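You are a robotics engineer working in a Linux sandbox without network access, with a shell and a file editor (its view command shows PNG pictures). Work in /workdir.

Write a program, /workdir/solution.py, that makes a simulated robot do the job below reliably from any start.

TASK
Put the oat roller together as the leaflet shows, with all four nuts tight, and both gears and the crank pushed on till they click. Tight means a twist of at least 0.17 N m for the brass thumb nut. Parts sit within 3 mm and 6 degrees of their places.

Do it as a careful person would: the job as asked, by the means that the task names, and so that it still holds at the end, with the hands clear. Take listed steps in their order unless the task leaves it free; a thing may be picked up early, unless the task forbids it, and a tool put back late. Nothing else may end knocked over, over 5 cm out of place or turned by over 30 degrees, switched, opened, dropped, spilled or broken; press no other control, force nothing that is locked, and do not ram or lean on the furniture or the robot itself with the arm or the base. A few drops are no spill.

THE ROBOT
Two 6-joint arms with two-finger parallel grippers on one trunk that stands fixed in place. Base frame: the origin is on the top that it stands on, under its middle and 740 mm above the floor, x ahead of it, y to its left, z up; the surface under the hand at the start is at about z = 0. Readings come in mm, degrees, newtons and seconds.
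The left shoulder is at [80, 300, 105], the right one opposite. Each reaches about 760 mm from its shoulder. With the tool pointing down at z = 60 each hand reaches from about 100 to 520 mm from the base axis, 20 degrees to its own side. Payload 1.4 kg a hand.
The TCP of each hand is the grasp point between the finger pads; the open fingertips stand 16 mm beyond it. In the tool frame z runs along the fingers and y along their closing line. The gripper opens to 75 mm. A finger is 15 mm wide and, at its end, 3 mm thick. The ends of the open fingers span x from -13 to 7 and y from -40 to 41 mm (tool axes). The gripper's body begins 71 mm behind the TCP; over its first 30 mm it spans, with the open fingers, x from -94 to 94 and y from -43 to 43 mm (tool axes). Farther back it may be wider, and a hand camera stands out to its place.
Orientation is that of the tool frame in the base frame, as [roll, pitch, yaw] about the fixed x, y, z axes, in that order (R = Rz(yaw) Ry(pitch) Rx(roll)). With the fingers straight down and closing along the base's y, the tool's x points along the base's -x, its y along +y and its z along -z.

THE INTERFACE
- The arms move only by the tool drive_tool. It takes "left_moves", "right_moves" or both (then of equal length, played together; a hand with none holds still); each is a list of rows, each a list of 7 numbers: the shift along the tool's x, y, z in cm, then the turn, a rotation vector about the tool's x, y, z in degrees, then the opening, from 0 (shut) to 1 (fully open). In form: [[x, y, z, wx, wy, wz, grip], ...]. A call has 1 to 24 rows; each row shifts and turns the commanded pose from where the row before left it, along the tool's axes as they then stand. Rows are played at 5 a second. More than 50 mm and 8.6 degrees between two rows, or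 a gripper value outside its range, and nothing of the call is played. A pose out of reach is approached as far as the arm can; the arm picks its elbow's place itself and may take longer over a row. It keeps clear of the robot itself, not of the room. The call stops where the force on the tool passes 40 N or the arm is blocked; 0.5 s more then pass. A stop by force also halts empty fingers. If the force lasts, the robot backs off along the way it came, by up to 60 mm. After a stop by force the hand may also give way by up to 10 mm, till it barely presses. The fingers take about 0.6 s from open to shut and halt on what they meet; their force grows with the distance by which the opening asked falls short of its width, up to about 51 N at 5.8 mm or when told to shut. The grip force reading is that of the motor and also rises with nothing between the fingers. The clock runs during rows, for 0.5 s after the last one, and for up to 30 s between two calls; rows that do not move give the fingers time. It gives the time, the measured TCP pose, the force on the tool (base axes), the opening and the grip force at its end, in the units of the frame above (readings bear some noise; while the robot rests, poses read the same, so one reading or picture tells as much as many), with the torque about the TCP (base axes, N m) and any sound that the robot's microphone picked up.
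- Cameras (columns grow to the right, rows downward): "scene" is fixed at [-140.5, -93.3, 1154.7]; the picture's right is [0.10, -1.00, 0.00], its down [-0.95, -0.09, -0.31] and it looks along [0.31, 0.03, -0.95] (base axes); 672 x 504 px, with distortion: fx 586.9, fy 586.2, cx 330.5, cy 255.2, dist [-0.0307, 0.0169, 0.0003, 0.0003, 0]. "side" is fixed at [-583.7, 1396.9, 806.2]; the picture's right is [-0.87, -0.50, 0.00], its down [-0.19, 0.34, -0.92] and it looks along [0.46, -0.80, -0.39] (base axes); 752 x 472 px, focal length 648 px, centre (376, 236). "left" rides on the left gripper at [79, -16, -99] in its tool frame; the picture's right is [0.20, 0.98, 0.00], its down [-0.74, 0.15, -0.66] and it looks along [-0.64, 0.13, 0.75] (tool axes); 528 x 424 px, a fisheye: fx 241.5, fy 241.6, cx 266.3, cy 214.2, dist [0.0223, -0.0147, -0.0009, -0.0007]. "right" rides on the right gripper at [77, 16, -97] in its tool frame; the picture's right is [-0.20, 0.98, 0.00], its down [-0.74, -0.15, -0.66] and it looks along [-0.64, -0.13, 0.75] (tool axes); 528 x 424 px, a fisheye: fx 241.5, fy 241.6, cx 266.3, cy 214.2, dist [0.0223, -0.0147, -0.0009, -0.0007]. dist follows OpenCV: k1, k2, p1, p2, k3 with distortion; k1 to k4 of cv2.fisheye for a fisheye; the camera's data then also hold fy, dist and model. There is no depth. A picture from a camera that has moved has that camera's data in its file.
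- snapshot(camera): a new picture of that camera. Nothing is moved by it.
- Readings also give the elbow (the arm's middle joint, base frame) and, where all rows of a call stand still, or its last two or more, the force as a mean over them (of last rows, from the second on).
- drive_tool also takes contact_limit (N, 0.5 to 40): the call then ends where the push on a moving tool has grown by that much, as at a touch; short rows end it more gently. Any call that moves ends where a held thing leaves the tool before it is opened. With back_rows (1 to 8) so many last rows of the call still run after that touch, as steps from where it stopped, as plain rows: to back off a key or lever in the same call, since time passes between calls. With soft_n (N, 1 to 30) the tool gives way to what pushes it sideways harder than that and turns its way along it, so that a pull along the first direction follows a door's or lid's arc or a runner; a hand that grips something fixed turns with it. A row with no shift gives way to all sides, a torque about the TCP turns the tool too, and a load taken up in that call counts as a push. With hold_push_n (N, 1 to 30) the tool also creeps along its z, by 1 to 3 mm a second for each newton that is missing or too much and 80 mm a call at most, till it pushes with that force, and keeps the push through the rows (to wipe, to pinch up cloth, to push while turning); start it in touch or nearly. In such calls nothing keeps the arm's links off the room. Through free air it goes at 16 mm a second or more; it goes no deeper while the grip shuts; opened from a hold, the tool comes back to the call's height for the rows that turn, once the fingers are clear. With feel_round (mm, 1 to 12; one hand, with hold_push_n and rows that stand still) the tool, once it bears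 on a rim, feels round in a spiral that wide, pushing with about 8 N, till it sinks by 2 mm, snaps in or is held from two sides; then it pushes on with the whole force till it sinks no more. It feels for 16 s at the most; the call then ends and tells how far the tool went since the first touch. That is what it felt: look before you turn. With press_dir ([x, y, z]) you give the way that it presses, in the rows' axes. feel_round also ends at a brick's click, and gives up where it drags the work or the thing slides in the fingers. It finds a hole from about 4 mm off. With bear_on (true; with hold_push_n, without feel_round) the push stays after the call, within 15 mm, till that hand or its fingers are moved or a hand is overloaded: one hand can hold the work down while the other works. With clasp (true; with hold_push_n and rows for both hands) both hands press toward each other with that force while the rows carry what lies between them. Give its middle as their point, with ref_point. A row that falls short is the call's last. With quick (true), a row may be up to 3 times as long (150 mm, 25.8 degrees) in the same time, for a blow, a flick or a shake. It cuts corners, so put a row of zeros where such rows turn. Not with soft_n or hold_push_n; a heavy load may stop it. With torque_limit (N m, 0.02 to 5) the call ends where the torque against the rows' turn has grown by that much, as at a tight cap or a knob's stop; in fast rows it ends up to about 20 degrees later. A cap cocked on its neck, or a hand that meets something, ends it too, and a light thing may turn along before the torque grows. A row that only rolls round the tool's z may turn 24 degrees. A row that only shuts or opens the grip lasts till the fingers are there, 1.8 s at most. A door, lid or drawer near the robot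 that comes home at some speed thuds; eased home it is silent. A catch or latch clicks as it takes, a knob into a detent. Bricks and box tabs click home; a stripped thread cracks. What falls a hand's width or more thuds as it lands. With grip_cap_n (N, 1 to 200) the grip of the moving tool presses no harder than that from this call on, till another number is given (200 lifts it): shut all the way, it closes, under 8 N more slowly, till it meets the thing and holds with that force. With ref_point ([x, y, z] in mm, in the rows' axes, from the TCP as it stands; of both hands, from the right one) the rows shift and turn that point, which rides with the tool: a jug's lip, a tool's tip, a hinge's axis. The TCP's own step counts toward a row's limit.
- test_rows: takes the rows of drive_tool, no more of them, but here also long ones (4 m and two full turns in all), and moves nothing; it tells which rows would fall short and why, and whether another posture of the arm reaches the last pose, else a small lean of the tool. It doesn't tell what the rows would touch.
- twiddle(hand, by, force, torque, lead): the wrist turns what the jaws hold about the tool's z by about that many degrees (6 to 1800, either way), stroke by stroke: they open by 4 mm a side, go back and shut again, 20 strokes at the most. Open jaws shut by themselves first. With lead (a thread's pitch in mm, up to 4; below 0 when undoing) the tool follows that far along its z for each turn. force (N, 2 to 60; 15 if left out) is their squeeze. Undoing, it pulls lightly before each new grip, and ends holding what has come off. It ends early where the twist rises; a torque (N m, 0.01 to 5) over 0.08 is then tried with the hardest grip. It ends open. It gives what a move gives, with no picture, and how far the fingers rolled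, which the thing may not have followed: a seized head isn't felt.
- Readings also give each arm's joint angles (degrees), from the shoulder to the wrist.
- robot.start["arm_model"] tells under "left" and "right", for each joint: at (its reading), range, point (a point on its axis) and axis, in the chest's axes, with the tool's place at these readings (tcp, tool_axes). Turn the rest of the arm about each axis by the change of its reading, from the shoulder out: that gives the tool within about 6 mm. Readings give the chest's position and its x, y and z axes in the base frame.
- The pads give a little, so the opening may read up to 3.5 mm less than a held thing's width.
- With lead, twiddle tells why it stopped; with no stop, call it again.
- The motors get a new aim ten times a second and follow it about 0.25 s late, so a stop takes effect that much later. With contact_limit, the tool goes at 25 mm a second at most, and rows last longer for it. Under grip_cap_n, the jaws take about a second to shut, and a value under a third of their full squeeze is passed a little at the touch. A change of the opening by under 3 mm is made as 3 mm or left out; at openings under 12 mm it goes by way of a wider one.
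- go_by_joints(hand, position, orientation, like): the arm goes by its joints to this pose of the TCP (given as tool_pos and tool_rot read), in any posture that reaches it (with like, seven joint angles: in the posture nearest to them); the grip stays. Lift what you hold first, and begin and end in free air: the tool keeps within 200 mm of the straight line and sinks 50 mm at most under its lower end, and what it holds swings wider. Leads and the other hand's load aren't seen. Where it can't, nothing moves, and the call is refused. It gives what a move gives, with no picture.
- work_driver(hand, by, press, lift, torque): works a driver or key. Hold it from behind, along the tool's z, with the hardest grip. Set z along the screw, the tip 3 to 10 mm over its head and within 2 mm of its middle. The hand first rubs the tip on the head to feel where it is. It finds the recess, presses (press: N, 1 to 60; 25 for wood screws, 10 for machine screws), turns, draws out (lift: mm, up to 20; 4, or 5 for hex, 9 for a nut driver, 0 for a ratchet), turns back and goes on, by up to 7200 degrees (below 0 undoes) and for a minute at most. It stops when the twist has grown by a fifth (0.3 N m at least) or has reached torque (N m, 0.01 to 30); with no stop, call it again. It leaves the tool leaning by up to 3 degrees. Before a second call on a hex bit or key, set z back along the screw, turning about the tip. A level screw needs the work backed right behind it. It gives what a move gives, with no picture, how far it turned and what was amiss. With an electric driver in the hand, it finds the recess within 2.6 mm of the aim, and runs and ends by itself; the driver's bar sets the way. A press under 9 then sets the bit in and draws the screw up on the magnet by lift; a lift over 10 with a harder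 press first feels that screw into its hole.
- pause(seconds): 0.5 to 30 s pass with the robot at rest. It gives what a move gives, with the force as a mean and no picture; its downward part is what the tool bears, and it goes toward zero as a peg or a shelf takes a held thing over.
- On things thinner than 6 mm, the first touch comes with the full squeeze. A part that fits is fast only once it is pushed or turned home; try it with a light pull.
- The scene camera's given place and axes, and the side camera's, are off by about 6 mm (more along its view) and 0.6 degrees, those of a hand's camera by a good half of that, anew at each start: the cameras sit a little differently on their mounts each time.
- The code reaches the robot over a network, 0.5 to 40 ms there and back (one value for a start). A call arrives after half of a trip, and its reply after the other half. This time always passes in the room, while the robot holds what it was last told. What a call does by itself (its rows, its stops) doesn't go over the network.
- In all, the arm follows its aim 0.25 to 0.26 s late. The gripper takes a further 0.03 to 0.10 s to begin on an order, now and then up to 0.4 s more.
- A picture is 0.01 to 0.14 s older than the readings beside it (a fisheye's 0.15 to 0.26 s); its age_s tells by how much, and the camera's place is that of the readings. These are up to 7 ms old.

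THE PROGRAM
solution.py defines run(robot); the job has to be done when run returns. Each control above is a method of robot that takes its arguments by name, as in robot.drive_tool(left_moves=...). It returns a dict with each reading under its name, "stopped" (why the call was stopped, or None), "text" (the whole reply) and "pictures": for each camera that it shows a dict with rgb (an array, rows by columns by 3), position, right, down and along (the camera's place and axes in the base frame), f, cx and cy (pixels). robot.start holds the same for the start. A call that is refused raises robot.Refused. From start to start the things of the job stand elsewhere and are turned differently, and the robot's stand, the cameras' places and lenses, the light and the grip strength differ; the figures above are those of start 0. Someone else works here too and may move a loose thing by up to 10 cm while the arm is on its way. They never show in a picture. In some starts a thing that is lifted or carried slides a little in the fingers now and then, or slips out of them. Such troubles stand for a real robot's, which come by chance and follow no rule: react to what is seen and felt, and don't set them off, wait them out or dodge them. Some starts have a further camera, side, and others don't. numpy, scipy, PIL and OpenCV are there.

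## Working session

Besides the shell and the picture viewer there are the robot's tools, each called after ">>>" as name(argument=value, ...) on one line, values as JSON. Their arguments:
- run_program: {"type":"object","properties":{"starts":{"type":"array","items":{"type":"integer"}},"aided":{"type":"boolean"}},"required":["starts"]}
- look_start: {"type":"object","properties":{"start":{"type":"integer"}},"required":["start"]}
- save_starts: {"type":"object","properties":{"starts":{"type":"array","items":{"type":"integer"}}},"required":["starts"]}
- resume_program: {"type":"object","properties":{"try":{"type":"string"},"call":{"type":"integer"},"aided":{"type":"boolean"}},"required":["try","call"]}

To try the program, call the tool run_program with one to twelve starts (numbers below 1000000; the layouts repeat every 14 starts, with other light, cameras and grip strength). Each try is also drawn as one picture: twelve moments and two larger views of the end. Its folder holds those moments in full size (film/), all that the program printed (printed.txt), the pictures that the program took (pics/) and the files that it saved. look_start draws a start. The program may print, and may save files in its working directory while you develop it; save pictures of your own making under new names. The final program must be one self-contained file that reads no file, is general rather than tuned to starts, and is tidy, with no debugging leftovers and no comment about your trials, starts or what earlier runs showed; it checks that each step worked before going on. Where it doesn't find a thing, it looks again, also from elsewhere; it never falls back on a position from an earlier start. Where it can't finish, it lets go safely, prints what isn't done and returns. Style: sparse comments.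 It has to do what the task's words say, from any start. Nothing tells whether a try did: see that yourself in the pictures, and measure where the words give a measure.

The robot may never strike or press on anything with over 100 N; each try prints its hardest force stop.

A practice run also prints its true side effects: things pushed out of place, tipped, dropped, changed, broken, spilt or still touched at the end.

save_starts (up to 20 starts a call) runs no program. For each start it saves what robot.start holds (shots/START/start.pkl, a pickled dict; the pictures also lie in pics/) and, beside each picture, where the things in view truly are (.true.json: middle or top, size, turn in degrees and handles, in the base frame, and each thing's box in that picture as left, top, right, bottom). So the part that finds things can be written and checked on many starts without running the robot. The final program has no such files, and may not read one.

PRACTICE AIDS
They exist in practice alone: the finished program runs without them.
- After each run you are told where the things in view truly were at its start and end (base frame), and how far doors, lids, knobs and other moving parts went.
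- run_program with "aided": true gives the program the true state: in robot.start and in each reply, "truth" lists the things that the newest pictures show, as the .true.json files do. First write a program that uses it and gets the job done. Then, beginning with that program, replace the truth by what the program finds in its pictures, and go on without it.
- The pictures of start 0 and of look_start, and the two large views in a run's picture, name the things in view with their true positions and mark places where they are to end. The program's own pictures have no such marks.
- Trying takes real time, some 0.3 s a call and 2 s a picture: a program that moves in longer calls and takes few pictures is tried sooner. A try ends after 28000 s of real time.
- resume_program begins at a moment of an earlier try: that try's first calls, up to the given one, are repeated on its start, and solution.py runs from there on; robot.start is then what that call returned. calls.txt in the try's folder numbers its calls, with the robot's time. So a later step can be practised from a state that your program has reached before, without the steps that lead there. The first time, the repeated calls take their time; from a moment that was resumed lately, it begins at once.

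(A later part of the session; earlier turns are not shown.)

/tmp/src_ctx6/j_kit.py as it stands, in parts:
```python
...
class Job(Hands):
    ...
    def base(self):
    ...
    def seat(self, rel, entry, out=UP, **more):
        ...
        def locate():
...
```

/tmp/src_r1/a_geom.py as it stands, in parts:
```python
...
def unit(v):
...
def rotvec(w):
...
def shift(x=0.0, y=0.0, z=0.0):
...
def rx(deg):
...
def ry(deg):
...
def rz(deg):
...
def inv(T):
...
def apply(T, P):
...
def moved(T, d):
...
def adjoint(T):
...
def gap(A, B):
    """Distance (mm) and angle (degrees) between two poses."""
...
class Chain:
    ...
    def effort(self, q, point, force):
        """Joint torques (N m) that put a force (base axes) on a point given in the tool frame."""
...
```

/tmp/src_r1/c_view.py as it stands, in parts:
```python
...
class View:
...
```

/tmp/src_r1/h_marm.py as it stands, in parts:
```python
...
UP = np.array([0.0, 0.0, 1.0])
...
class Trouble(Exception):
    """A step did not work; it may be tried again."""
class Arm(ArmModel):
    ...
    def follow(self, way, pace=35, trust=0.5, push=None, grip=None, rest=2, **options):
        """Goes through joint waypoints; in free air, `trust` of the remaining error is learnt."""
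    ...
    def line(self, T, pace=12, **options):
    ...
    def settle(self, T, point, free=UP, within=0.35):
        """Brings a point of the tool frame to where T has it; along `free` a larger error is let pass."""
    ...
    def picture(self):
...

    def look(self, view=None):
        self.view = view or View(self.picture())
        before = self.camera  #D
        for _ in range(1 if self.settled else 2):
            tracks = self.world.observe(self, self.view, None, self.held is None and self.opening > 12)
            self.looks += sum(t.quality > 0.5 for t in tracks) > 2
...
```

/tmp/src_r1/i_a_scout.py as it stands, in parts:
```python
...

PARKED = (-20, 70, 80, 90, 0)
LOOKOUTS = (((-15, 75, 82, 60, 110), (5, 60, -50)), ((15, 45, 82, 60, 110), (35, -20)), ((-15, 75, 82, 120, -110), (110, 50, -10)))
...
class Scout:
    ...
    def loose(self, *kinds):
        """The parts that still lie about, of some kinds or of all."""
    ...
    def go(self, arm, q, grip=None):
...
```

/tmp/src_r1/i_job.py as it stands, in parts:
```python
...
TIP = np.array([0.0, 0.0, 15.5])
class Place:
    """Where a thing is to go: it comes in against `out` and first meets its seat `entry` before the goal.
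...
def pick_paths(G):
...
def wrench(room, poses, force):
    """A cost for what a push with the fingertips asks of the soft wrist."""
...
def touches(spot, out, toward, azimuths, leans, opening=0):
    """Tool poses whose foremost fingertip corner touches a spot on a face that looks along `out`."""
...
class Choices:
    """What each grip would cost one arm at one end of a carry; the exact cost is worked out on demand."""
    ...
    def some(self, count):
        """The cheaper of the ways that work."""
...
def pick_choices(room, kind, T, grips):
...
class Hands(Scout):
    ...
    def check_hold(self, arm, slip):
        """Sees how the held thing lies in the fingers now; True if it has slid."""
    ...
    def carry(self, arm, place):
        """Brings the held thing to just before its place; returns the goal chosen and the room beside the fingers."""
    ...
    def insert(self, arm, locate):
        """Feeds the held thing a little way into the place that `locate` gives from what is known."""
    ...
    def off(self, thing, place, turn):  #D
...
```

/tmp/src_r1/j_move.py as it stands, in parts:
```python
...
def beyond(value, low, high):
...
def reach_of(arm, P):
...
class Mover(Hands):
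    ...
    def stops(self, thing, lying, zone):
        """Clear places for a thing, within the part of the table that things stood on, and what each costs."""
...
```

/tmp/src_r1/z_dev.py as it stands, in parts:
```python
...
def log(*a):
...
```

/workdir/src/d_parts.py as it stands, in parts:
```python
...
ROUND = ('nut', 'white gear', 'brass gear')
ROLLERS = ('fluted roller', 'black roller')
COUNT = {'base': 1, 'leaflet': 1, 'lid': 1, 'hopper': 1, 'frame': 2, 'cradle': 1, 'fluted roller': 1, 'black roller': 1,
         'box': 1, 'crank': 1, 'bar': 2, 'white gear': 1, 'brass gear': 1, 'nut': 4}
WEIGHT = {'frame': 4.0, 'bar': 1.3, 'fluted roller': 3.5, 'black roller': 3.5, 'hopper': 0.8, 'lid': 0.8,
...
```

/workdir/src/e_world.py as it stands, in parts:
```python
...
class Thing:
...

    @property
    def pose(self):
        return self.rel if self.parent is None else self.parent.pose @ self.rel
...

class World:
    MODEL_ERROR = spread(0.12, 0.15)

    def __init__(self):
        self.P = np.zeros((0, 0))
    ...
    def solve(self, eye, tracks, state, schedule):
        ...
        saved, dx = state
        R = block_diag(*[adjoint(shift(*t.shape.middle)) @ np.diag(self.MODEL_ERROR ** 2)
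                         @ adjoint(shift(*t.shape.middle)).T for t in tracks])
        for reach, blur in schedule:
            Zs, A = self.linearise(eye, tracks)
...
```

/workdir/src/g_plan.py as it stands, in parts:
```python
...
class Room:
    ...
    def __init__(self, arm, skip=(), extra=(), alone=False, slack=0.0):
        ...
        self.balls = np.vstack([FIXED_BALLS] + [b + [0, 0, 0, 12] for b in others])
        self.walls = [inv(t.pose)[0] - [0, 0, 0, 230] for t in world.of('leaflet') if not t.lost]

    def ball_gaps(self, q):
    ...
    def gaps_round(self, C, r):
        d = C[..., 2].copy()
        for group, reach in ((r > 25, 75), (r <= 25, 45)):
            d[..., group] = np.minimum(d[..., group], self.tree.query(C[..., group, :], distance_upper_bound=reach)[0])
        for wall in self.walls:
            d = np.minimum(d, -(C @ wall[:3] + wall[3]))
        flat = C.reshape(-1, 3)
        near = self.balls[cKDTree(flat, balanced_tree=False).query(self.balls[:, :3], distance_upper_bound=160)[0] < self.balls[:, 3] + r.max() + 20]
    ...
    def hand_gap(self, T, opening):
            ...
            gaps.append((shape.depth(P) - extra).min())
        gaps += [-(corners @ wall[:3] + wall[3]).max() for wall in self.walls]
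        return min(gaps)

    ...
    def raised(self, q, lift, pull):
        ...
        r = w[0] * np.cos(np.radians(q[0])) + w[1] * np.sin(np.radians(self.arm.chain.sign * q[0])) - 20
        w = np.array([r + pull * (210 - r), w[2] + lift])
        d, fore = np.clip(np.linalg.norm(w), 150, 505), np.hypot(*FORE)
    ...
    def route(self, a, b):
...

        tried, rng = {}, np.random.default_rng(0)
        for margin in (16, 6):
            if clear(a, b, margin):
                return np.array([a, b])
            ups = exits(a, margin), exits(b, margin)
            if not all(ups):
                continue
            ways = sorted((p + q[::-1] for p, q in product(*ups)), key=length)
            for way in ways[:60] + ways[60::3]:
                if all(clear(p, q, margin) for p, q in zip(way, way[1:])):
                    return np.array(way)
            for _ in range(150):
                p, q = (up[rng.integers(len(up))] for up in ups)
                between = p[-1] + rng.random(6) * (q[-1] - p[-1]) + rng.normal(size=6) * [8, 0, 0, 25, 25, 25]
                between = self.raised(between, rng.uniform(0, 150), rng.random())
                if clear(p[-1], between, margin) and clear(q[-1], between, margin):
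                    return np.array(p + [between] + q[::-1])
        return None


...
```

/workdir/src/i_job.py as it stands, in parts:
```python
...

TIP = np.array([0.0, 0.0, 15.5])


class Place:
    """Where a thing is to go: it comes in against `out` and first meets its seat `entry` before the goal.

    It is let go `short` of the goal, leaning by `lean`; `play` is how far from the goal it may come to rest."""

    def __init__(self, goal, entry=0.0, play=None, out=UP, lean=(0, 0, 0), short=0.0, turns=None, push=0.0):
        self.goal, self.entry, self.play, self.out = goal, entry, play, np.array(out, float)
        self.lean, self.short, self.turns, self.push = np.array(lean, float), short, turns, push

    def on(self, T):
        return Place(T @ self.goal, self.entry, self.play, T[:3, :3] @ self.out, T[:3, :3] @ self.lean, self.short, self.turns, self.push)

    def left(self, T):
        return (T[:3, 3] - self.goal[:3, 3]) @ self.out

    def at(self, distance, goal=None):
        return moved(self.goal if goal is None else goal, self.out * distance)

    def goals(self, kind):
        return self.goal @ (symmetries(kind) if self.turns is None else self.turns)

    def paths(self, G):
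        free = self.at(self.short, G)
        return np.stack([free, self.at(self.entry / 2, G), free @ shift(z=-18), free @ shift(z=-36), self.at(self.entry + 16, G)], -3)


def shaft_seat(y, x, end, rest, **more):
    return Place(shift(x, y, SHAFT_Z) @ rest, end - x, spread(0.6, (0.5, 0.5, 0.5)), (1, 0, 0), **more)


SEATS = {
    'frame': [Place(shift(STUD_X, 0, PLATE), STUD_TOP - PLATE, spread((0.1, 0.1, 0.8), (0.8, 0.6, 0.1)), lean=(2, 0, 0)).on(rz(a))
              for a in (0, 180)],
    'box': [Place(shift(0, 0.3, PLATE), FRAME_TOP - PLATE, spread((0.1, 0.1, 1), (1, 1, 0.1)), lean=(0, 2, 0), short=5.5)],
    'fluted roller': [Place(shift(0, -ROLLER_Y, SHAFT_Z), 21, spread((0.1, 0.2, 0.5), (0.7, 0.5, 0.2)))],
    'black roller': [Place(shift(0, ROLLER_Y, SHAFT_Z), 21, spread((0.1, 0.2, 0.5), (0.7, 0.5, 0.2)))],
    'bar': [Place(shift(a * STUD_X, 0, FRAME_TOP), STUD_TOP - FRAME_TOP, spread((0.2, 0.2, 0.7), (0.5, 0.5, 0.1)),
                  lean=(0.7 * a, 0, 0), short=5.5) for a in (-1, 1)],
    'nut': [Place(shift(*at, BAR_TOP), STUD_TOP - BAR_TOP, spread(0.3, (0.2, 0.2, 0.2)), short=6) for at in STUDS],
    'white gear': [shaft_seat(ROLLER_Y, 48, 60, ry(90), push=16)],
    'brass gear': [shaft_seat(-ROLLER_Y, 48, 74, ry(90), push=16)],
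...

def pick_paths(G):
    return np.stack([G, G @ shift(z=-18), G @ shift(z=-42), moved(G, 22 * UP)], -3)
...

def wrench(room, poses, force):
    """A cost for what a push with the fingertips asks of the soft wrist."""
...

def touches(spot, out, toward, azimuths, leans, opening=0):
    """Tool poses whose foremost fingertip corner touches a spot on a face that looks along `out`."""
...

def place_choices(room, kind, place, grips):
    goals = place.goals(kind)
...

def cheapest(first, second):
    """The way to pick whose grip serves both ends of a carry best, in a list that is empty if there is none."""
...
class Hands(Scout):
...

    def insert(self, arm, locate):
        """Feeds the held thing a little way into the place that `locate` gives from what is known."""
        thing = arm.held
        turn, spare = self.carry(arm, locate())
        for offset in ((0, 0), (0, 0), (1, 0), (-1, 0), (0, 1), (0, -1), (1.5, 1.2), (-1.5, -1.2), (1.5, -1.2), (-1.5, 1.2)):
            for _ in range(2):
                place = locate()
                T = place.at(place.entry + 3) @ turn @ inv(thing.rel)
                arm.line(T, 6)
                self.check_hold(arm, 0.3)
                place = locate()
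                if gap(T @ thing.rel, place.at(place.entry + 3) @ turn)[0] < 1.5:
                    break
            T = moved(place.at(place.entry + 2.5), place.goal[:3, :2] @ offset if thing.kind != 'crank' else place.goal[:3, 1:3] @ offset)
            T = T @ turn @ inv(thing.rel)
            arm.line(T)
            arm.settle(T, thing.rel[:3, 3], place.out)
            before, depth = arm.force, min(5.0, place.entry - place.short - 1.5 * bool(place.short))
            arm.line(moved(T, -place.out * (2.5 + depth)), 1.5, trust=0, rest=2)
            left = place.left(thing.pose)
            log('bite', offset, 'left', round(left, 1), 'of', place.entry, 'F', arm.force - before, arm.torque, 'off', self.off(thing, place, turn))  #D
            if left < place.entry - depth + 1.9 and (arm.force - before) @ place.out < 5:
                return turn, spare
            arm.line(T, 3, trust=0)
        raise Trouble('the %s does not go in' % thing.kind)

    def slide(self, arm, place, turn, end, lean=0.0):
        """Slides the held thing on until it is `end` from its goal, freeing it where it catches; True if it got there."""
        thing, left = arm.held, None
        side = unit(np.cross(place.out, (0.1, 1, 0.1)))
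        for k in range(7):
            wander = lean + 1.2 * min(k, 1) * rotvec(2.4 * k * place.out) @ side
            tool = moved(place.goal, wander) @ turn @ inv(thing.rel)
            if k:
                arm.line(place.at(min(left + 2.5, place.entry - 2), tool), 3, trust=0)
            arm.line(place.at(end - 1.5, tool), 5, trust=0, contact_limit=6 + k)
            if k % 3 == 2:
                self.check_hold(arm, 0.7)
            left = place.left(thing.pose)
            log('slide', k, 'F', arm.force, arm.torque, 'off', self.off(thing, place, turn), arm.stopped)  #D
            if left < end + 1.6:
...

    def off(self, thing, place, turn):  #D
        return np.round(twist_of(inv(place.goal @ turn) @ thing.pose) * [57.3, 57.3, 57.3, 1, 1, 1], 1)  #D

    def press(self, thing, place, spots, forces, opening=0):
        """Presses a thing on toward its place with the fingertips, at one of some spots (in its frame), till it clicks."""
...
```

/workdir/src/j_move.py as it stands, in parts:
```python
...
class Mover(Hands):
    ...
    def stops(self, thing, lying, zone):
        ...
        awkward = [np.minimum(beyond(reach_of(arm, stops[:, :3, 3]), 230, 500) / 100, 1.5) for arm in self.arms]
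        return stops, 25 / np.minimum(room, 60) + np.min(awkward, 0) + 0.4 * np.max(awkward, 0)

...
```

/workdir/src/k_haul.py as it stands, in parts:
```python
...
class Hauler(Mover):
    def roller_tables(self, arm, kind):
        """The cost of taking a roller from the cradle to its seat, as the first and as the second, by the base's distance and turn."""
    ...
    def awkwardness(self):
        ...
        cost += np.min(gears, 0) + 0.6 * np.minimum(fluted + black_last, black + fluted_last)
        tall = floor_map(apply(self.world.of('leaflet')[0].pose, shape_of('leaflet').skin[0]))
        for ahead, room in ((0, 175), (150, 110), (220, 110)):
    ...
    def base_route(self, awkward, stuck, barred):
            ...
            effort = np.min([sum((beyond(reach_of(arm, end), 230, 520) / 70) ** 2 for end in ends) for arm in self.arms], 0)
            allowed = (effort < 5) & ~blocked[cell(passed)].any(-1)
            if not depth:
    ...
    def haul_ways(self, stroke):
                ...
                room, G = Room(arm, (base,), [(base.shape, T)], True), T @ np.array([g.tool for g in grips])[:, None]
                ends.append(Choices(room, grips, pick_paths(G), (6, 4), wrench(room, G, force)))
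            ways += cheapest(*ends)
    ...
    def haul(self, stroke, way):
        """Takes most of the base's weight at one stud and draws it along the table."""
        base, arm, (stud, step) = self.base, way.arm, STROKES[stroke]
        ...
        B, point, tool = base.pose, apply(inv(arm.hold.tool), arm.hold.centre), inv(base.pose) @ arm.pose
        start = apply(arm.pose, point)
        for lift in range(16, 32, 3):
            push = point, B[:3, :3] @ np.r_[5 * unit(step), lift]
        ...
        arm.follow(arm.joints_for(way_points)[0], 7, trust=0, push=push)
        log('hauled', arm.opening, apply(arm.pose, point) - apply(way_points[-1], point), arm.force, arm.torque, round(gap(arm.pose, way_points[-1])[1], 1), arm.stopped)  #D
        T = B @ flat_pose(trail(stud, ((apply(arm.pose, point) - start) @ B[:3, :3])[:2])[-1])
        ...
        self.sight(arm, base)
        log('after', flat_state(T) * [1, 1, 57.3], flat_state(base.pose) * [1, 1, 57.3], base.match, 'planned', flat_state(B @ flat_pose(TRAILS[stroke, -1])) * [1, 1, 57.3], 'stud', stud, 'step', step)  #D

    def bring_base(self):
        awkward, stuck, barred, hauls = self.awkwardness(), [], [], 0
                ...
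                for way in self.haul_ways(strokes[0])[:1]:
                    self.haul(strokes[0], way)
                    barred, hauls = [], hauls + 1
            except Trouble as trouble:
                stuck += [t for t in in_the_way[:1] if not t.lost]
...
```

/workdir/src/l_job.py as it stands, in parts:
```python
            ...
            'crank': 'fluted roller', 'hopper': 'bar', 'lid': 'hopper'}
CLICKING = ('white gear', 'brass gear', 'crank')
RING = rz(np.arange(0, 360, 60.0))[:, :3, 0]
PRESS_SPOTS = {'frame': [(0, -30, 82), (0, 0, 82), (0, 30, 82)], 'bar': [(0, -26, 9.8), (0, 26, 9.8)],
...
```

```bash
cd /workdir; grep -hE "VARIANT| q \[|moved" runs/023_*/log.txt | cut -c1-150; grep -h "^2[0-9] \|^3[0-9] " runs/022_start49/log.txt | cut -c1-200 | head -20; grep -hE "ROUTE" runs/022_start49/log.txt | cut -c1-200 | head
```

```text
18 135 VARIANT -60 25 0 reach 611.7514310329829
28 156 q [16.5  37.44 78.92  2.53 83.53 -4.43]
38 193 moved [0.94 4.24 0.03] -3.8444545295228565
38 193 VARIANT -60 33 0 reach 614.9857193803737
45 206 q [16.01 38.56 76.8   4.   77.42 -7.86]
55 249 moved [ 3.8  10.38  0.01] -7.572283286841628
55 249 VARIANT -45 33 0 reach 623.4487378795211
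66 267 q [20.04 55.5  36.89 41.38 87.17 -2.32]
75 310 moved [ 2.46 15.83  0.  ] -6.964294029331036
18 131 VARIANT -72 25 0 reach 612.1808467525544
26 148 q [ 13.35  35.31  92.5  -20.17  70.84  -7.46]
36 191 moved [0.74 0.44 0.02] -2.3689096382035117
36 191 VARIANT -60 25 55 reach 614.339155648919
42 203 q [15.19 38.51 76.83  4.15 75.72 -8.76]
54 243 moved [ 3.89 13.82  0.  ] -8.84073045269728
20 137 VARIANT -45 25 55 reach 611.4165454750301
31 156 q [18.33 50.98 45.41 37.88 92.78  3.09]
43 196 moved [ 2.99 10.3   0.02] -5.996522899434559
43 196 VARIANT -72 31 0 reach 620.2534825074815
50 210 q [ 13.96  37.15  89.42 -18.6   67.15  -8.87]
60 258 moved [-0.48 -0.38  0.01] -1.2590052294067533
60 258 VARIANT -60 18 0 reach 620.1303063905591
66 269 q [ 15.53  40.55  73.53   6.16  71.19 -12.05]
80 313 moved [-19.68  -0.99   0.01] 4.550084772132095
21 708   look right pic21 [2.6 0.4] bas49 lid75 hop79 fra99 cra71 flu79 bla78 box72 bar80 bra68 nut93 F81
23 713   look right pic23 [0.3 0. ] bas49 lid77 hop76 fra93 cra70 flu83 bla78 box67 bar69 bra65 nut87 F85
25 718 settle [-0.41  0.15 -0.12]
26 720 closed 2.9 for 3 rel [-0.2 -0.1  0.   0.3  0.3 -0. ]
28 726   look right pic28 [0.4 0.1] bas58 lid81 hop78 fra93 cra70 flu80 bla82 box78 bar77 bra64
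28 726 in hand [-2.6  0.3  1.9 -0.  -0.4  0.5] 0.8075232515566586 F [ 0.28  0.   -2.89] [-0.01 -0.05 -0.01]
28 726 CARRY hopper 0.2 tool z [ 0.36 -0.34 -0.87]
30 742   look right pic30 [1.  0.2] lid71 hop74 cra88 flu100
30 742 in hand [-2.   1.7  0.8 -0.9 -0.6  0.1] 0.7724078737970067 F [ 0.24  0.3  -0.21] [-0.03  0.07  0.02]
35 759   look right pic35 [0.7 0.1] lid84 hop75 cra85 flu90 F99
36 762   scene bas88 lid86 hop59 fra87 fra90 cra72 flu74 bla72 box76 cra-- bar88 bar97 whi97 bra76 nut94 nut-- nut92 nut97
36 763 ROUTE 10.3 [38, 47, 104, 97] from [ 705.19 -115.52   41.67] to [340.15 -46.1   98.24] 2.5 2.4 ['nut']
36 766 RELAY nut [318. -55.  10.] 16 0 [ -20. -120.]
36 766 PICK nut right [318. -55.   0.] tool z [ 0.18  0.18 -0.97] x [-0.68 -0.68 -0.26] centre [ 0.  0. 11.] cost 0.37 0.83 6
38 780   look right pic38 [1.1 0.1] bas66 fra97 fra100 cra80 flu72 bla69 box71 bar79 bra97 nut79 nut94 F98
19 698 ROUTE 11.6 [38, 47, 104, 80] from [ 699.69 -115.12   41.6 ] to [344.25 -23.05 128.04] 2.6 2.4 ['hopper', 'nut']
36 763 ROUTE 10.3 [38, 47, 104, 97] from [ 705.19 -115.52   41.67] to [340.15 -46.1   98.24] 2.5 2.4 ['nut']
53 833 ROUTE 8.8 [38, 47, 104, 97] from [ 705.34 -115.62   41.69] to [340.28 -46.32  98.26] 2.5 2.4 []
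75 925 ROUTE 9.0 [41, 43, 103, 37, 80] from [ 687.5  -104.45   37.47] to [332.48  -5.25 101.35] 2.5 2.4 []
91 997 ROUTE 9.1 [41, 43, 105, 104, 93] from [ 687.49 -101.37   35.84] to [336.55 -52.99  95.4 ] 2.5 2.4 []
107 1066 ROUTE 8.2 [41, 43, 106, 101] from [687.85 -98.97  34.51] to [342.82 -47.96  96.31] 2.5 2.4 []
127 1139 ROUTE 9.2 [44, 106, 101, 80] from [688.87 -94.93  31.45] to [353.75 -23.57 136.43] 2.8 2.4 []
147 1205 ROUTE 8.5 [41, 49, 104, 98] from [689.32 -93.76  30.52] to [338.22 -32.22 102.99] 2.6 2.4 []
167 1277 ROUTE 8.5 [44, 43, 104, 97] from [689.   -90.54  28.8 ] to [340.62 -44.92  96.25] 2.5 2.4 []
183 1342 ROUTE 8.7 [44, 40, 107, 80] from [690.04 -88.1   27.14] to [361.33 -16.2  119.5 ] 2.6 2.4 []
```

```bash
cd /workdir; for r in runs/022_*; do n=$(grep -n "PICK crank" $r/log.txt | tail -1 | cut -d: -f1); if grep -q "CARRY crank" $r/log.txt; then echo "== $r"; a=$(grep "FETCH crank" $r/log.txt | head -1 | cut -d' ' -f1); b=$(grep -E "STEP .* crank" $r/log.txt | head -1 | cut -d' ' -f1); [ -n "$a" ] && W=170 sh lg.sh $(basename $r) $a ${b:-9999} | grep -vE "in hand|closed|RELAY" | head -28; fi; done
```

```text
== runs/022_start50
528  FETCH crank [] [1.9, 2.0, 2.0]
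528  DRAW crank [ 692. -565. 11.] 686 [[0.37, 0.79, -0.48], [0.49, 0.27, 0.83], [0.79, -0.55, -0.29]] [46.58 -9.74 9.27] [-64.55 27.09 -0. ] 1.0 5.0
533  over [ 0.89 -0.86 5.68] [-5.56 2.33 1.28] [-22.69 64.04 59.75 -17.63 102.18 63.98] None
534  pressed [-1.42 0.7 -3.88] [ 2.94 -1.34 5.46] None
535  drawn [-66.33 27.75 -3.38] [ 4.24 -1.96 3.42] None
537  after [-65.34 28.95 0. ] 0.64
537  DRAW crank [ 626. -538. 11.] 614 [[-0.45, 0.47, -0.76], [0.52, 0.83, 0.2], [0.73, -0.31, -0.62]] [46.44 -9.69 9.27] [-32.27 13.55 -0. ] 0.7 5.0
542  over [ 1.76 -0.06 5.42] [-5.75 1.81 -0.36] [-22.34 57.32 51.2 18.77 91.08 15.58] None
543  pressed [-6.12 1.48 -5.55] [ 3.01 -1.73 5.04] None
544  drawn [-36.07 13.44 -5.38] [ 4.33 -1.38 3.6 ] None
546  after [-38.03 17.72 0.02] 0.61
546  DRAW crank [ 588. -520. 11.] 572 [[-0.45, 0.47, -0.76], [0.52, 0.83, 0.2], [0.73, -0.3, -0.62]] [46.54 -9.55 9.26] [-32.32 13.43 -0. ] 0.6 5.0
551  over [-0.84 1.41 5.04] [-3.74 1.19 0.11] [-22.24 44.52 74.95 7.56 90.84 15.51] None
552  pressed [-4.79 2.85 -5.02] [-1.38 0.68 2.34] None
553  drawn [-36.58 14.95 -4.99] [ 4.45 -1.91 2.34] None
555  after [-37.36 14.84 0.02] 0.65
555  PICK crank right [ 511. -494. 11.] tool z [ 0.43 0.26 -0.87] x [-0.74 -0.45 -0.5 ] centre [ 14. -0. -24.] cost 0.78 2.02 6
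563  CARRY crank 1.1 tool z [-0.02 0.5 -0.87]
572  FETCH crank [5.1] [1.9, 2.0, 2.0]
572  PICK crank right [119. 69. 11.] tool z [-0. -0. -1.] x [ 1. 0.03 -0. ] centre [ 40. -0. -55.] cost 1.0 5.08 6
582  CARRY crank 3.1 tool z [ 0.25 -0.08 -0.97]
594  bite (0, 0) left 8.0 of 13 F [-5.63 -1.72 -2.39] [-0.07 -0.07 0.04] off [-0.2 0.1 -0.1 8. 1.1 -0.3]
595  slide 0 F [-1.65 -0.53 -1.08] [0.01 0.01 0.04] off [-0.2 0.2 0.1 2.4 -0.2 0. ] None
598  MISFIT crank 0.24
600  MISFIT crank 0.22
601  TRUTH differs ['crank [ 301. -318.]']
601  find crank [ 298. -314.] -10 1.00
601  TROUBLE Trouble('the crank does not sit right')
```

```bash
cd /workdir; cat ed.py; cp -r src /tmp/src_r1b; cat > /tmp/p1.py <<'E'
import sys; sys.path.insert(0,'/workdir')
from ed import *
f='g_plan.py'
sub(f,"""        self.walls = [inv(t.pose)[0] - [0, 0, 0, 230] for t in world.of('leaflet') if not t.lost]
""","""        self.wall = next((inv(t.pose)[0] for t in world.of('leaflet') if not t.lost), np.zeros(4))

    def wall_gaps(self, P):
        \"\"\"How far points are from the wall behind the leaflet, and from what stands out of it higher up.\"\"\"
        return np.interp(P[..., 2], (200, 340), (218, 150)) - P @ self.wall[:3] - self.wall[3]
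""")
sub(f,"""        d = C[..., 2].copy()
""","""        d = np.minimum(C[..., 2], self.wall_gaps(C))
""")
sub(f,"""        for wall in self.walls:
            d = np.minimum(d, -(C @ wall[:3] + wall[3]))
""","")
sub(f,"""        gaps += [-(corners @ wall[:3] + wall[3]).max() for wall in self.walls]
        return min(gaps)""","""        return min(*gaps, self.wall_gaps(corners).min())""")
sub(f,"""        tried, rng = {}, np.random.default_rng(0)
        for margin in (16, 6):
            if clear(a, b, margin):
                return np.array([a, b])
            ups = exits(a, margin), exits(b, margin)
            if not all(ups):
                continue
            ways = sorted((p + q[::-1] for p, q in product(*ups)), key=length)
            for way in ways[:60] + ways[60::3]:
                if all(clear(p, q, margin) for p, q in zip(way, way[1:])):
                    return np.array(way)
            for _ in range(150):
                p, q = (up[rng.integers(len(up))] for up in ups)
                between = p[-1] + rng.random(6) * (q[-1] - p[-1]) + rng.normal(size=6) * [8, 0, 0, 25, 25, 25]
                between = self.raised(between, rng.uniform(0, 150), rng.random())
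                if clear(p[-1], between, margin) and clear(q[-1], between, margin):
                    return np.array(p + [between] + q[::-1])
        return None
""","""        def explore(trees, margin, count):
            for k in range(count):
                own, other = trees[k % 2], trees[1 - k % 2]
                way, size = own[-1 - int(rng.random() ** 2 * len(own))], rng.random() ** 2
                q = way[-1] + size * (rng.random(6) * (other[0][0] - way[-1]) + rng.normal(size=6) * [20, 8, 8, 30, 30, 30])
                q = self.raised(q, size * rng.uniform(0, 150), size * rng.random())
                if clear(way[-1], q, margin):
                    own.append(way + [q])
                    for mate in sorted(other, key=lambda w: span(w[-1], q))[:2]:
                        if clear(q, mate[-1], margin):
                            return (way + [q] + mate[::-1])[::1 - 2 * (k % 2)]
            return None

        def shortened(way, margin):
            if len(way) < 3:
                return way
            reach = next(k for k in range(len(way) - 1, 0, -1) if k == 1 or clear(way[0], way[k], margin))
            return way[:1] + shortened(way[reach:], margin)

        tried, rng = {}, self.arm.world.rng
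        for margin, count in ((16, 250), (6, 1500)):
            if clear(a, b, margin):
                return np.array([a, b])
            trees = exits(a, margin), exits(b, margin)
            ways = sorted((p + q[::-1] for p, q in product(*trees)), key=length)
            for way in ways[:60] + ways[60::3]:
                if all(clear(p, q, margin) for p, q in zip(way, way[1:])):
                    return np.array(way)
            way = explore(trees, margin, count) if all(trees) else None
            if way:
                return np.array(shortened(way, margin))
        return None
""")
sub(f,"""        w = np.array([r + pull * (210 - r), w[2] + lift])""","""        w = np.array([max(r + pull * (210 - r), 40), w[2] + lift])""")
sub('i_a_scout.py',"PARKED = (-20, 70, 80, 90, 0)","PARKED = (-28, 70, 84, 90, 0)")
E
python3 /tmp/p1.py; grep -n "walls" src/*.py
```

```text
def sub(f,a,b):
    f='/workdir/src/'+f if '/' not in f else f
    s=open(f).read(); assert s.count(a)==1,(f,s.count(a),a); open(f,'w').write(s.replace(a,b))
def between(f,a,b,new):
    f='/workdir/src/'+f if '/' not in f else f
    s=open(f).read(); assert s.count(a)==1,(f,s.count(a),a); i=s.index(a); j=s.index(b,i) if b else len(s); open(f,'w').write(s[:i]+new+s[j:])
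src/d_parts.py:12:def add_walls(s, lo, hi, wall, paint):
src/d_parts.py:60:            add_walls(s, lo, hi, 3, 'white')
src/d_parts.py:66:        add_walls(s, (29, 58.4, 0), (29, 58.4, 40), 4.4, 'wood')
```

```bash
cd /workdir; cat > /tmp/p2.py <<'E'
import sys; sys.path.insert(0,'/workdir')
from ed import *
f='e_world.py'
sub(f,"""        R = block_diag(*[adjoint(shift(*t.shape.middle)) @ np.diag(self.MODEL_ERROR ** 2)
                         @ adjoint(shift(*t.shape.middle)).T for t in tracks])
""","""        R = block_diag(*[t.model_error() for t in tracks])
""")
sub(f,"""class World:
    MODEL_ERROR = spread(0.12, 0.15)

""","""class World:
""")
sub(f,"""    @property
    def quality(self):""","""    def model_error(self):
        \"\"\"How far the pose that fits the edges best may be from the true one; toothed rims tell little of their distance.\"\"\"
        A, sight = adjoint(shift(*self.shape.middle)), np.r_[0, 0, 0, self.shape.middle - inv(self.Z)[:3, 3]]
        toothed = getattr(self.thing, 'kind', None) in ROUND
        return A @ np.diag(spread(0.12, 0.15) ** 2) @ A.T + toothed * 0.03 ** 2 * np.outer(sight, sight)

    @property
    def quality(self):""")

f='h_marm.py'
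sub(f,"""    def look(self, view=None):
        self.view = view or View(self.picture())
        before = self.camera  #D
        for _ in range(1 if self.settled else 2):
            tracks = self.world.observe(self, self.view, None, self.held is None and self.opening > 12)""",
"""    def look(self, view=None, skip=None):
        self.view, things = view or View(self.picture()), [t for t in self.world.things if t is not skip]
        before = self.camera  #D
        for _ in range(1 if self.settled else 2):
            tracks = self.world.observe(self, self.view, things, self.held is None and self.opening > 12)""")

f='i_job.py'
between(f,"class Place:","def pick_paths",'''class Place:
    """Where a thing is to go: it comes in against `out` and first meets its seat `entry` before the goal.

    It is let go `short` of the goal, leaning aside by `lean`, and comes to rest within `play` of `home` from the goal."""

    def __init__(self, goal, entry=0.0, play=None, out=UP, lean=(0, 0, 0), home=(0, 0, 0), short=0.0, turns=None, push=0.0):
        self.out, self.lean, self.home = np.array([out, lean, home], float)
        self.goal, self.entry, self.play, self.short, self.turns, self.push = goal, entry, play, short, turns, push

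    def on(self, T):
        place = copy(self)
        place.goal, place.out, place.lean, place.home = T @ self.goal, *(T[:3, :3] @ v for v in (self.out, self.lean, self.home))
        return place

    def left(self, T):
        return (T[:3, 3] - self.goal[:3, 3]) @ self.out

    def at(self, distance, goal=None):
        return moved(self.goal if goal is None else goal, self.out * distance)

    def goals(self, kind):
        return self.goal @ (symmetries(kind) if self.turns is None else self.turns)

    def paths(self, G):
        free = moved(self.at(self.short, G), self.home)
        return np.stack([free, self.at(self.entry / 2, G), free @ shift(z=-18), free @ shift(z=-36), self.at(self.entry + 16, G)], -3)


def shaft_seat(y, x, end, rest, push, turns=None):
    return Place(shift(x, y, SHAFT_Z) @ rest, end - x, spread(0.6, (0.5, 0.5, 0.5)), (1, 0, 0), turns=turns, push=push)


SEATS = {
    'frame': [Place(shift(STUD_X, 0, PLATE), STUD_TOP - PLATE, spread((0.1, 0.1, 0.8), (0.8, 0.6, 0.1)), lean=(2, 0, 0)).on(rz(a))
              for a in (0, 180)],
    'box': [Place(shift(0, -2.2, PLATE), FRAME_TOP - PLATE, spread((0.1, 0.1, 1), (1, 1, 0.1)), lean=(0, 4.5, 0), home=(0, 3, 0), short=5.5)],
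    'fluted roller': [Place(shift(0, -ROLLER_Y, SHAFT_Z), 21, spread((0.1, 0.2, 0.5), (0.7, 0.5, 0.2)))],
    'black roller': [Place(shift(0, ROLLER_Y, SHAFT_Z), 21, spread((0.1, 0.2, 0.5), (0.7, 0.5, 0.2)))],
    'bar': [Place(shift(a * STUD_X, 0, FRAME_TOP), STUD_TOP - FRAME_TOP, spread((0.2, 0.2, 0.7), (0.5, 0.5, 0.1)),
                  lean=(0.7 * a, 0, 0), short=5.5) for a in (-1, 1)],
    'nut': [Place(shift(*at, BAR_TOP), STUD_TOP - BAR_TOP, spread(0.3, (0.2, 0.2, 0.2)), short=6) for at in STUDS],
    'white gear': [shaft_seat(ROLLER_Y, 48, 60, ry(90), 16)],
    'brass gear': [shaft_seat(-ROLLER_Y, 48, 74, ry(90), 16)],
    'crank': [shaft_seat(-ROLLER_Y, 61, 74, np.eye(4), 8, rx(np.arange(-45, 46, 7.5)))],
    'hopper': [Place(shift(0, 0, BAR_TOP), 11, spread((0.2, 0.2, 1), (0.8, 0.8, 0.2)))],
    'lid': [Place(shift(0, 0, BAR_TOP + 70), 6, spread((0.2, 0.2, 1.5), (1.2, 1.2, 0.2)))]}


''')
between(f,"def place_choices","def cheapest",'''def place_costs(arm, place, goals, G, slack=0.0):
    """What it costs to push a thing home with the tool at G, and to leave it swung away from its rest."""
    costs = wrench(arm, G, -place.push * place.out, slack) if place.push else 0.0
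    return costs + 8 * (place.turns is not None) * (1 - goals[..., 2, 2])


def place_choices(room, kind, place, grips):
    goals = place.goals(kind)
    G = goals @ np.array([g.tool for g in grips])[:, None]
    return Choices(room, grips, place.paths(G), (3.5, 2), place_costs(room.arm, place, goals, G, room.slack))


''')
between(f,"def wrench","def touches",'''def wrench(arm, poses, force, slack=0.0):
    """A cost for what a push with the fingertips asks of the soft wrist."""
    torque = np.abs(arm.chain.effort(arm.joints_for(poses, False)[0], TIP, force)[..., 3:]).max(-1)
    return np.where(torque < 3 + slack / 5, torque ** 2 / 2, np.inf)


''')
between(f,"    def insert(self","    def off(self",'''    def insert(self, arm, locate):
        """Feeds the held thing a little way into the place that `locate` gives from what is known."""
        thing = arm.held
        turn, spare = self.carry(arm, locate())
        for offset in SEARCH:
            for _ in range(2):
                place = locate()
                T = place.at(place.entry + 3) @ turn @ inv(thing.rel)
                arm.line(T, 6)
                self.check_hold(arm, 0.3)
                place = locate()
                if gap(T @ thing.rel, place.at(place.entry + 3) @ turn)[0] < 1.5:
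                    break
            across = unit(np.cross(place.out, thing.middle - arm.camera[:3, 3]))
            T = moved(place.at(place.entry + 2.5), offset @ np.array([np.cross(across, place.out), across])) @ turn @ inv(thing.rel)
            arm.line(T)
            arm.settle(T, thing.rel[:3, 3], place.out)
            before, depth = arm.force, 8.5 if place.push else min(5.0, place.entry - place.short - 1.5 * bool(place.short))
            arm.line(moved(T, -place.out * (2.5 + depth)), 1.5, trust=0, contact_limit=14)
            left, resisted = place.left(thing.pose), (arm.force - before) @ place.out > 5
            log('bite', offset, 'left', round(left, 1), 'of', place.entry, 'F', arm.force - before, arm.torque, 'off', self.off(thing, place, turn), arm.stopped)  #D
            if left < place.entry - 5.7 or (not place.push and not resisted and left < place.entry - depth + 1.9):
                return turn, spare
            arm.line(T, 3, trust=0)
        raise Trouble('the %s does not go in' % thing.kind)

    def slide(self, arm, place, turn, end, lean=0.0, within=1.6, tries=7):
        """Slides the held thing on until it is `end` from its goal, freeing it where it catches; True if it got there."""
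        thing, left = arm.held, None
        side = unit(np.cross(place.out, (0.1, 1, 0.1)))
        for k in range(tries):
            wander = lean + 1.2 * min(k, 1) * rotvec(2.4 * k * place.out) @ side
            tool = moved(place.goal, wander) @ turn @ inv(thing.rel)
            if k:
                arm.line(place.at(min(left + 2.5, place.entry - 2), tool), 3, trust=0)
            arm.line(place.at(end - 1.5, tool), 5, trust=0, contact_limit=6 + arm.load + 1.5 * k)
            if k % 3 == 2:
                self.check_hold(arm, 0.7)
            left = place.left(thing.pose)
            log('slide', k, 'F', arm.force, arm.torque, 'off', self.off(thing, place, turn), arm.stopped)  #D
            if left < end + within:
                return True
        return False

''')
sub(f,"""TIP = np.array([0.0, 0.0, 15.5])
""","""TIP = np.array([0.0, 0.0, 15.5])
SEARCH = np.array([(0, 0), (1.2, 0), (-1.2, 0), (0, 0), (0, 1), (0, -1), (2.4, 0), (-2.4, 0), (1.4, 1.2), (-1.4, -1.2), (1.4, -1.2), (-1.4, 1.2)])
""")
between(f,"    def press(self",None,'''    def poise(self, spots, out, leans, force, distance, opening=0, skip=(), extra=()):
        """Brings a fingertip to some distance before one of some spots on a face that looks along `out`: (arm, touching pose)."""
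        found = []
        for arm, spot in product(self.arms, spots):
            G = touches(spot, out, (0.1, 0.3, 1), range(0, 360, 30), leans, opening)
            paths = np.stack([moved(G, d * out) for d in (3, distance / 2, distance)], 1)
            cost, i = Room(arm, skip, extra, True).best(paths, wrench(arm, G, -force * out) + 2 * (1 + G[:, :3, 2] @ out), opening, 300)
            if i is not None:
                found.append((cost, arm, G[i]))
        if not found:
            raise Trouble('no finger gets to the place to push')
        cost, arm, G = min(found, key=lambda f: f[0])
        log('POISE', arm.side, cost, np.round(G[:3, 2], 2), np.round(out, 2))  #D
        self.go(arm, arm.joints_for(moved(G, distance * out))[0], opening)
        return arm, G

    def press(self, thing, place, spots, forces, opening=0):
        """Presses a thing on toward its place with the fingertips, at one of some spots (in its frame), till it clicks."""
        before = thing.pose
        arm, G = self.poise(apply(before, spots), place.out, range(0, 61, 12), min(forces[-1], 18), 30, opening)
        arm.look()
        G = thing.pose @ inv(before) @ G
        arm.line(place.at(3, G))
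        T = place.at(-place.left(thing.pose), G)
        self.push(arm, T, TIP, place.out, forces)
        arm.line(place.at(30, T))
        return arm

    def shove(self, thing, goal, spot, out):
        """Moves a light thing sideways to a goal, with a fingertip on a spot (in its frame) that looks along `out`."""
        before, distance = self.base.pose, max((apply(thing.pose, spot) - apply(goal, spot)) @ out, 0) + 14
        arm, G = self.poise([apply(goal, spot)], out, range(15, 91, 15), 3, distance, 0, (thing,), [(thing.shape, goal)])
        arm.look()
        G = self.base.pose @ inv(before) @ G
        arm.line(moved(G, distance * out))
        arm.line(moved(G, -0.8 * out), 2.5, trust=0, rest=3)
        arm.line(moved(G, 14 * out), 5)
        return arm

    def push(self, arm, T, point, out, forces):
        arm.clicked = False
        for force in forces:
            went = arm.line(T, 3, trust=0, push=(point, -force * out), rest=3)
            log('push', force, 'F', round(arm.force @ out, 1), arm.force, arm.torque, 'off', apply(arm.pose, point) - apply(T, point), round(gap(arm.pose, T)[1], 1), arm.clicked)  #D
            if arm.clicked or not went or (apply(T, point) - apply(arm.pose, point)) @ out > 6:
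                break
        arm.line(T, 3, trust=0)
''')

f='k_haul.py'
between(f,"    def roller_tables","        tall = floor_map",'''    def seat_table(self, arm, kind, ways, before):
        """The cost of seating a part by one of some (cost, grip) ways, beside those `before`, by the base's distance and turn."""
        place, goals = SEATS[kind][0], SEATS[kind][0].goals(kind)[::2]
        kit = np.vstack([apply(seat.goal, shape_of(k).skin[0][::2]) for k in before for seat in SEATS[k]] + [shape_of('base').skin[0]])
        kit = kit[np.linalg.norm(kit - apply(place.goal, shape_of(kind).middle), axis=1) < 130]
        bases = np.array([shift(*arm.chain.foot[:2]) @ shift(r) for r in range(180, 661, 20)])[:, None] @ rz(np.arange(0, 360, 10.0))
        table, there = np.full(bases.shape[:2], 9.0), SimpleNamespace(push=place.push, out=bases[..., :3, :3] @ place.out, turns=place.turns)
        for (own, grip), goal in product(ways, goals):
            G, hand = goal @ grip.tool, hand_shape(round(grip.opening(2)), arm.chain.sign)
            if G[2, 2] < 0.1 and apply(G, hand.hull)[:, 2].min() > 8 and hand.clears(apply(inv(G), kit), 1.5):
                cost = own + 0.6 * G[2, 1] ** 2 + strain(arm, bases[..., None, :, :] @ place.paths(G)[[0, 3, 4]]).max(-1)
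                np.minimum(table, cost + place_costs(arm, there, goal, bases @ G), out=table)
        return table + 10 * (table == 9) + 0.3 * maximum_filter(table, 3, mode=('nearest', 'wrap'))

    def seat_tables(self, arm):
        """Tables for each roller as the first and as the second, taken from the cradle, and for the parts on their shafts."""
        room, tables = Room(arm, [t for t in self.loose() + [self.base] if t.kind not in ROLLERS], alone=True), []
        for kind, mate in (ROLLERS, ROLLERS[::-1]):
            ways = [(way.cost, way.grip) for way in pick_choices(room, kind, self.world.of(kind)[0].pose, grips_of(kind)).some(99)]
            tables += [self.seat_table(arm, kind, ways, before) for before in (['frame'], ['frame', mate])]
        for k, kind in enumerate(CLICKING):
            tables.append(self.seat_table(arm, kind, [(g.cost, g) for g in grips_of(kind)], ['frame', 'bar', 'nut', *ROLLERS, *CLICKING[:k]]))
        return tables

    def awkwardness(self):
        """For each yaw and place of the base, what it would cost to put the kit together there."""
        yaw, P, parts = np.radians(YAWS)[:, None, None], np.dstack(np.meshgrid(XS, YS, indexing='ij')), np.inf
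        for arm in self.arms:
            d, r = P - arm.chain.foot[:2], reach_of(arm, P)
            turned = np.degrees(yaw - np.arctan2(d[..., 1], d[..., 0])) % 360
            at = np.clip(np.round((r - 180) / 20).astype(int), 0, 24), np.round(turned / 10).astype(int) % 36
            parts = np.minimum(parts, np.float32([table[at] + beyond(r, 230, 520) / 40 for table in self.seat_tables(arm)]))
        fluted, fluted_last, black, black_last, *on_shafts = parts
        cost = 0.6 * np.minimum(fluted + black_last, black + fluted_last) + 0.7 * sum(on_shafts)
''')
sub(f,"allowed = (effort < 5)","allowed = (effort < 9)")
sub(f,"""                ends.append(Choices(room, grips, pick_paths(G), (6, 4), wrench(room, G, force)))""",
"""                stretched = beyond(arm.joints_for(G, False)[0][..., 2], 72, np.inf) / 6
                ends.append(Choices(room, grips, pick_paths(G), (6, 4), wrench(arm, G, force) + stretched))""")
between(f,"        start = apply(arm.pose, point)\n","        log('hauled'",'''        start, push = apply(arm.pose, point), (point, B[:3, :3] @ np.r_[5 * unit(step), 19])
        way_points = moved(B @ flat_pose(TRAILS[stroke]) @ tool, 4 * UP)
        if arm.line(moved(B @ tool, 4 * UP), 3, trust=0, push=push):
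            log('lift', arm.opening, apply(arm.pose, point) - start, arm.force, arm.torque, round(gap(arm.pose, B @ tool)[1], 1))  #D
            arm.follow(arm.joints_for(way_points)[0], 2 if reach_of(arm, start) > 540 else 7, trust=0, push=push)
''')
sub(f,'''        """Takes most of the base's weight at one stud and draws it along the table."""''','''        """Takes most of the base's weight at one stud and draws it along the table; True if it followed."""''')
sub(f,"""'stud', stud, 'step', step)  #D
""","""'stud', stud, 'step', step)  #D
        return np.linalg.norm(apply(base.pose, arm.hold.centre) - start) > 14
""")
sub(f,"""                    self.haul(strokes[0], way)
                    barred, hauls = [], hauls + 1
""","""                    barred, hauls = [] if self.haul(strokes[0], way) else barred, hauls + 1
""")
sub('d_parts.py',"""ROLLERS = ('fluted roller', 'black roller')
""","""ROLLERS = ('fluted roller', 'black roller')
CLICKING = ('white gear', 'brass gear', 'crank')
""")
sub('l_job.py',"""CLICKING = ('white gear', 'brass gear', 'crank')
""","")
sub('j_move.py',"""        return stops, 25 / np.minimum(room, 60) + np.min(awkward, 0) + 0.4 * np.max(awkward, 0)""",
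"""        by_trunk = beyond(np.linalg.norm(stops[:, :2, 3] + (30, 0), axis=1), 200, np.inf) / 50
        return stops, 25 / np.minimum(room, 60) + np.min(awkward, 0) + 0.4 * np.max(awkward, 0) + by_trunk""")
E
python3 /tmp/p2.py
```

```text
(no output)
```

```bash
cd /workdir; diff -rq src /tmp/src_r1b; grep -n "def shove\|def poise\|def seat_table\|SEARCH =\|def model_error\|def wall_gaps" src/*.py
```

```text
Files src/d_parts.py and /tmp/src_r1b/d_parts.py differ
Files src/e_world.py and /tmp/src_r1b/e_world.py differ
Files src/g_plan.py and /tmp/src_r1b/g_plan.py differ
Files src/h_marm.py and /tmp/src_r1b/h_marm.py differ
Files src/i_a_scout.py and /tmp/src_r1b/i_a_scout.py differ
Files src/i_job.py and /tmp/src_r1b/i_job.py differ
Files src/j_move.py and /tmp/src_r1b/j_move.py differ
Files src/k_haul.py and /tmp/src_r1b/k_haul.py differ
Files src/l_job.py and /tmp/src_r1b/l_job.py differ
src/e_world.py:75:    def model_error(self):
src/g_plan.py:43:    def wall_gaps(self, P):
src/i_job.py:6:SEARCH = np.array([(0, 0), (1.2, 0), (-1.2, 0), (0, 0), (0, 1), (0, -1), (2.4, 0), (-2.4, 0), (1.4, 1.2), (-1.4, -1.2), (1.4, -1.2), (-1.4, 1.2)])
src/i_job.py:289:    def poise(self, spots, out, leans, force, distance, opening=0, skip=(), extra=()):
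src/i_job.py:317:    def shove(self, thing, goal, spot, out):
src/k_haul.py:65:    def seat_table(self, arm, kind, ways, before):
src/k_haul.py:79:    def seat_tables(self, arm):
```

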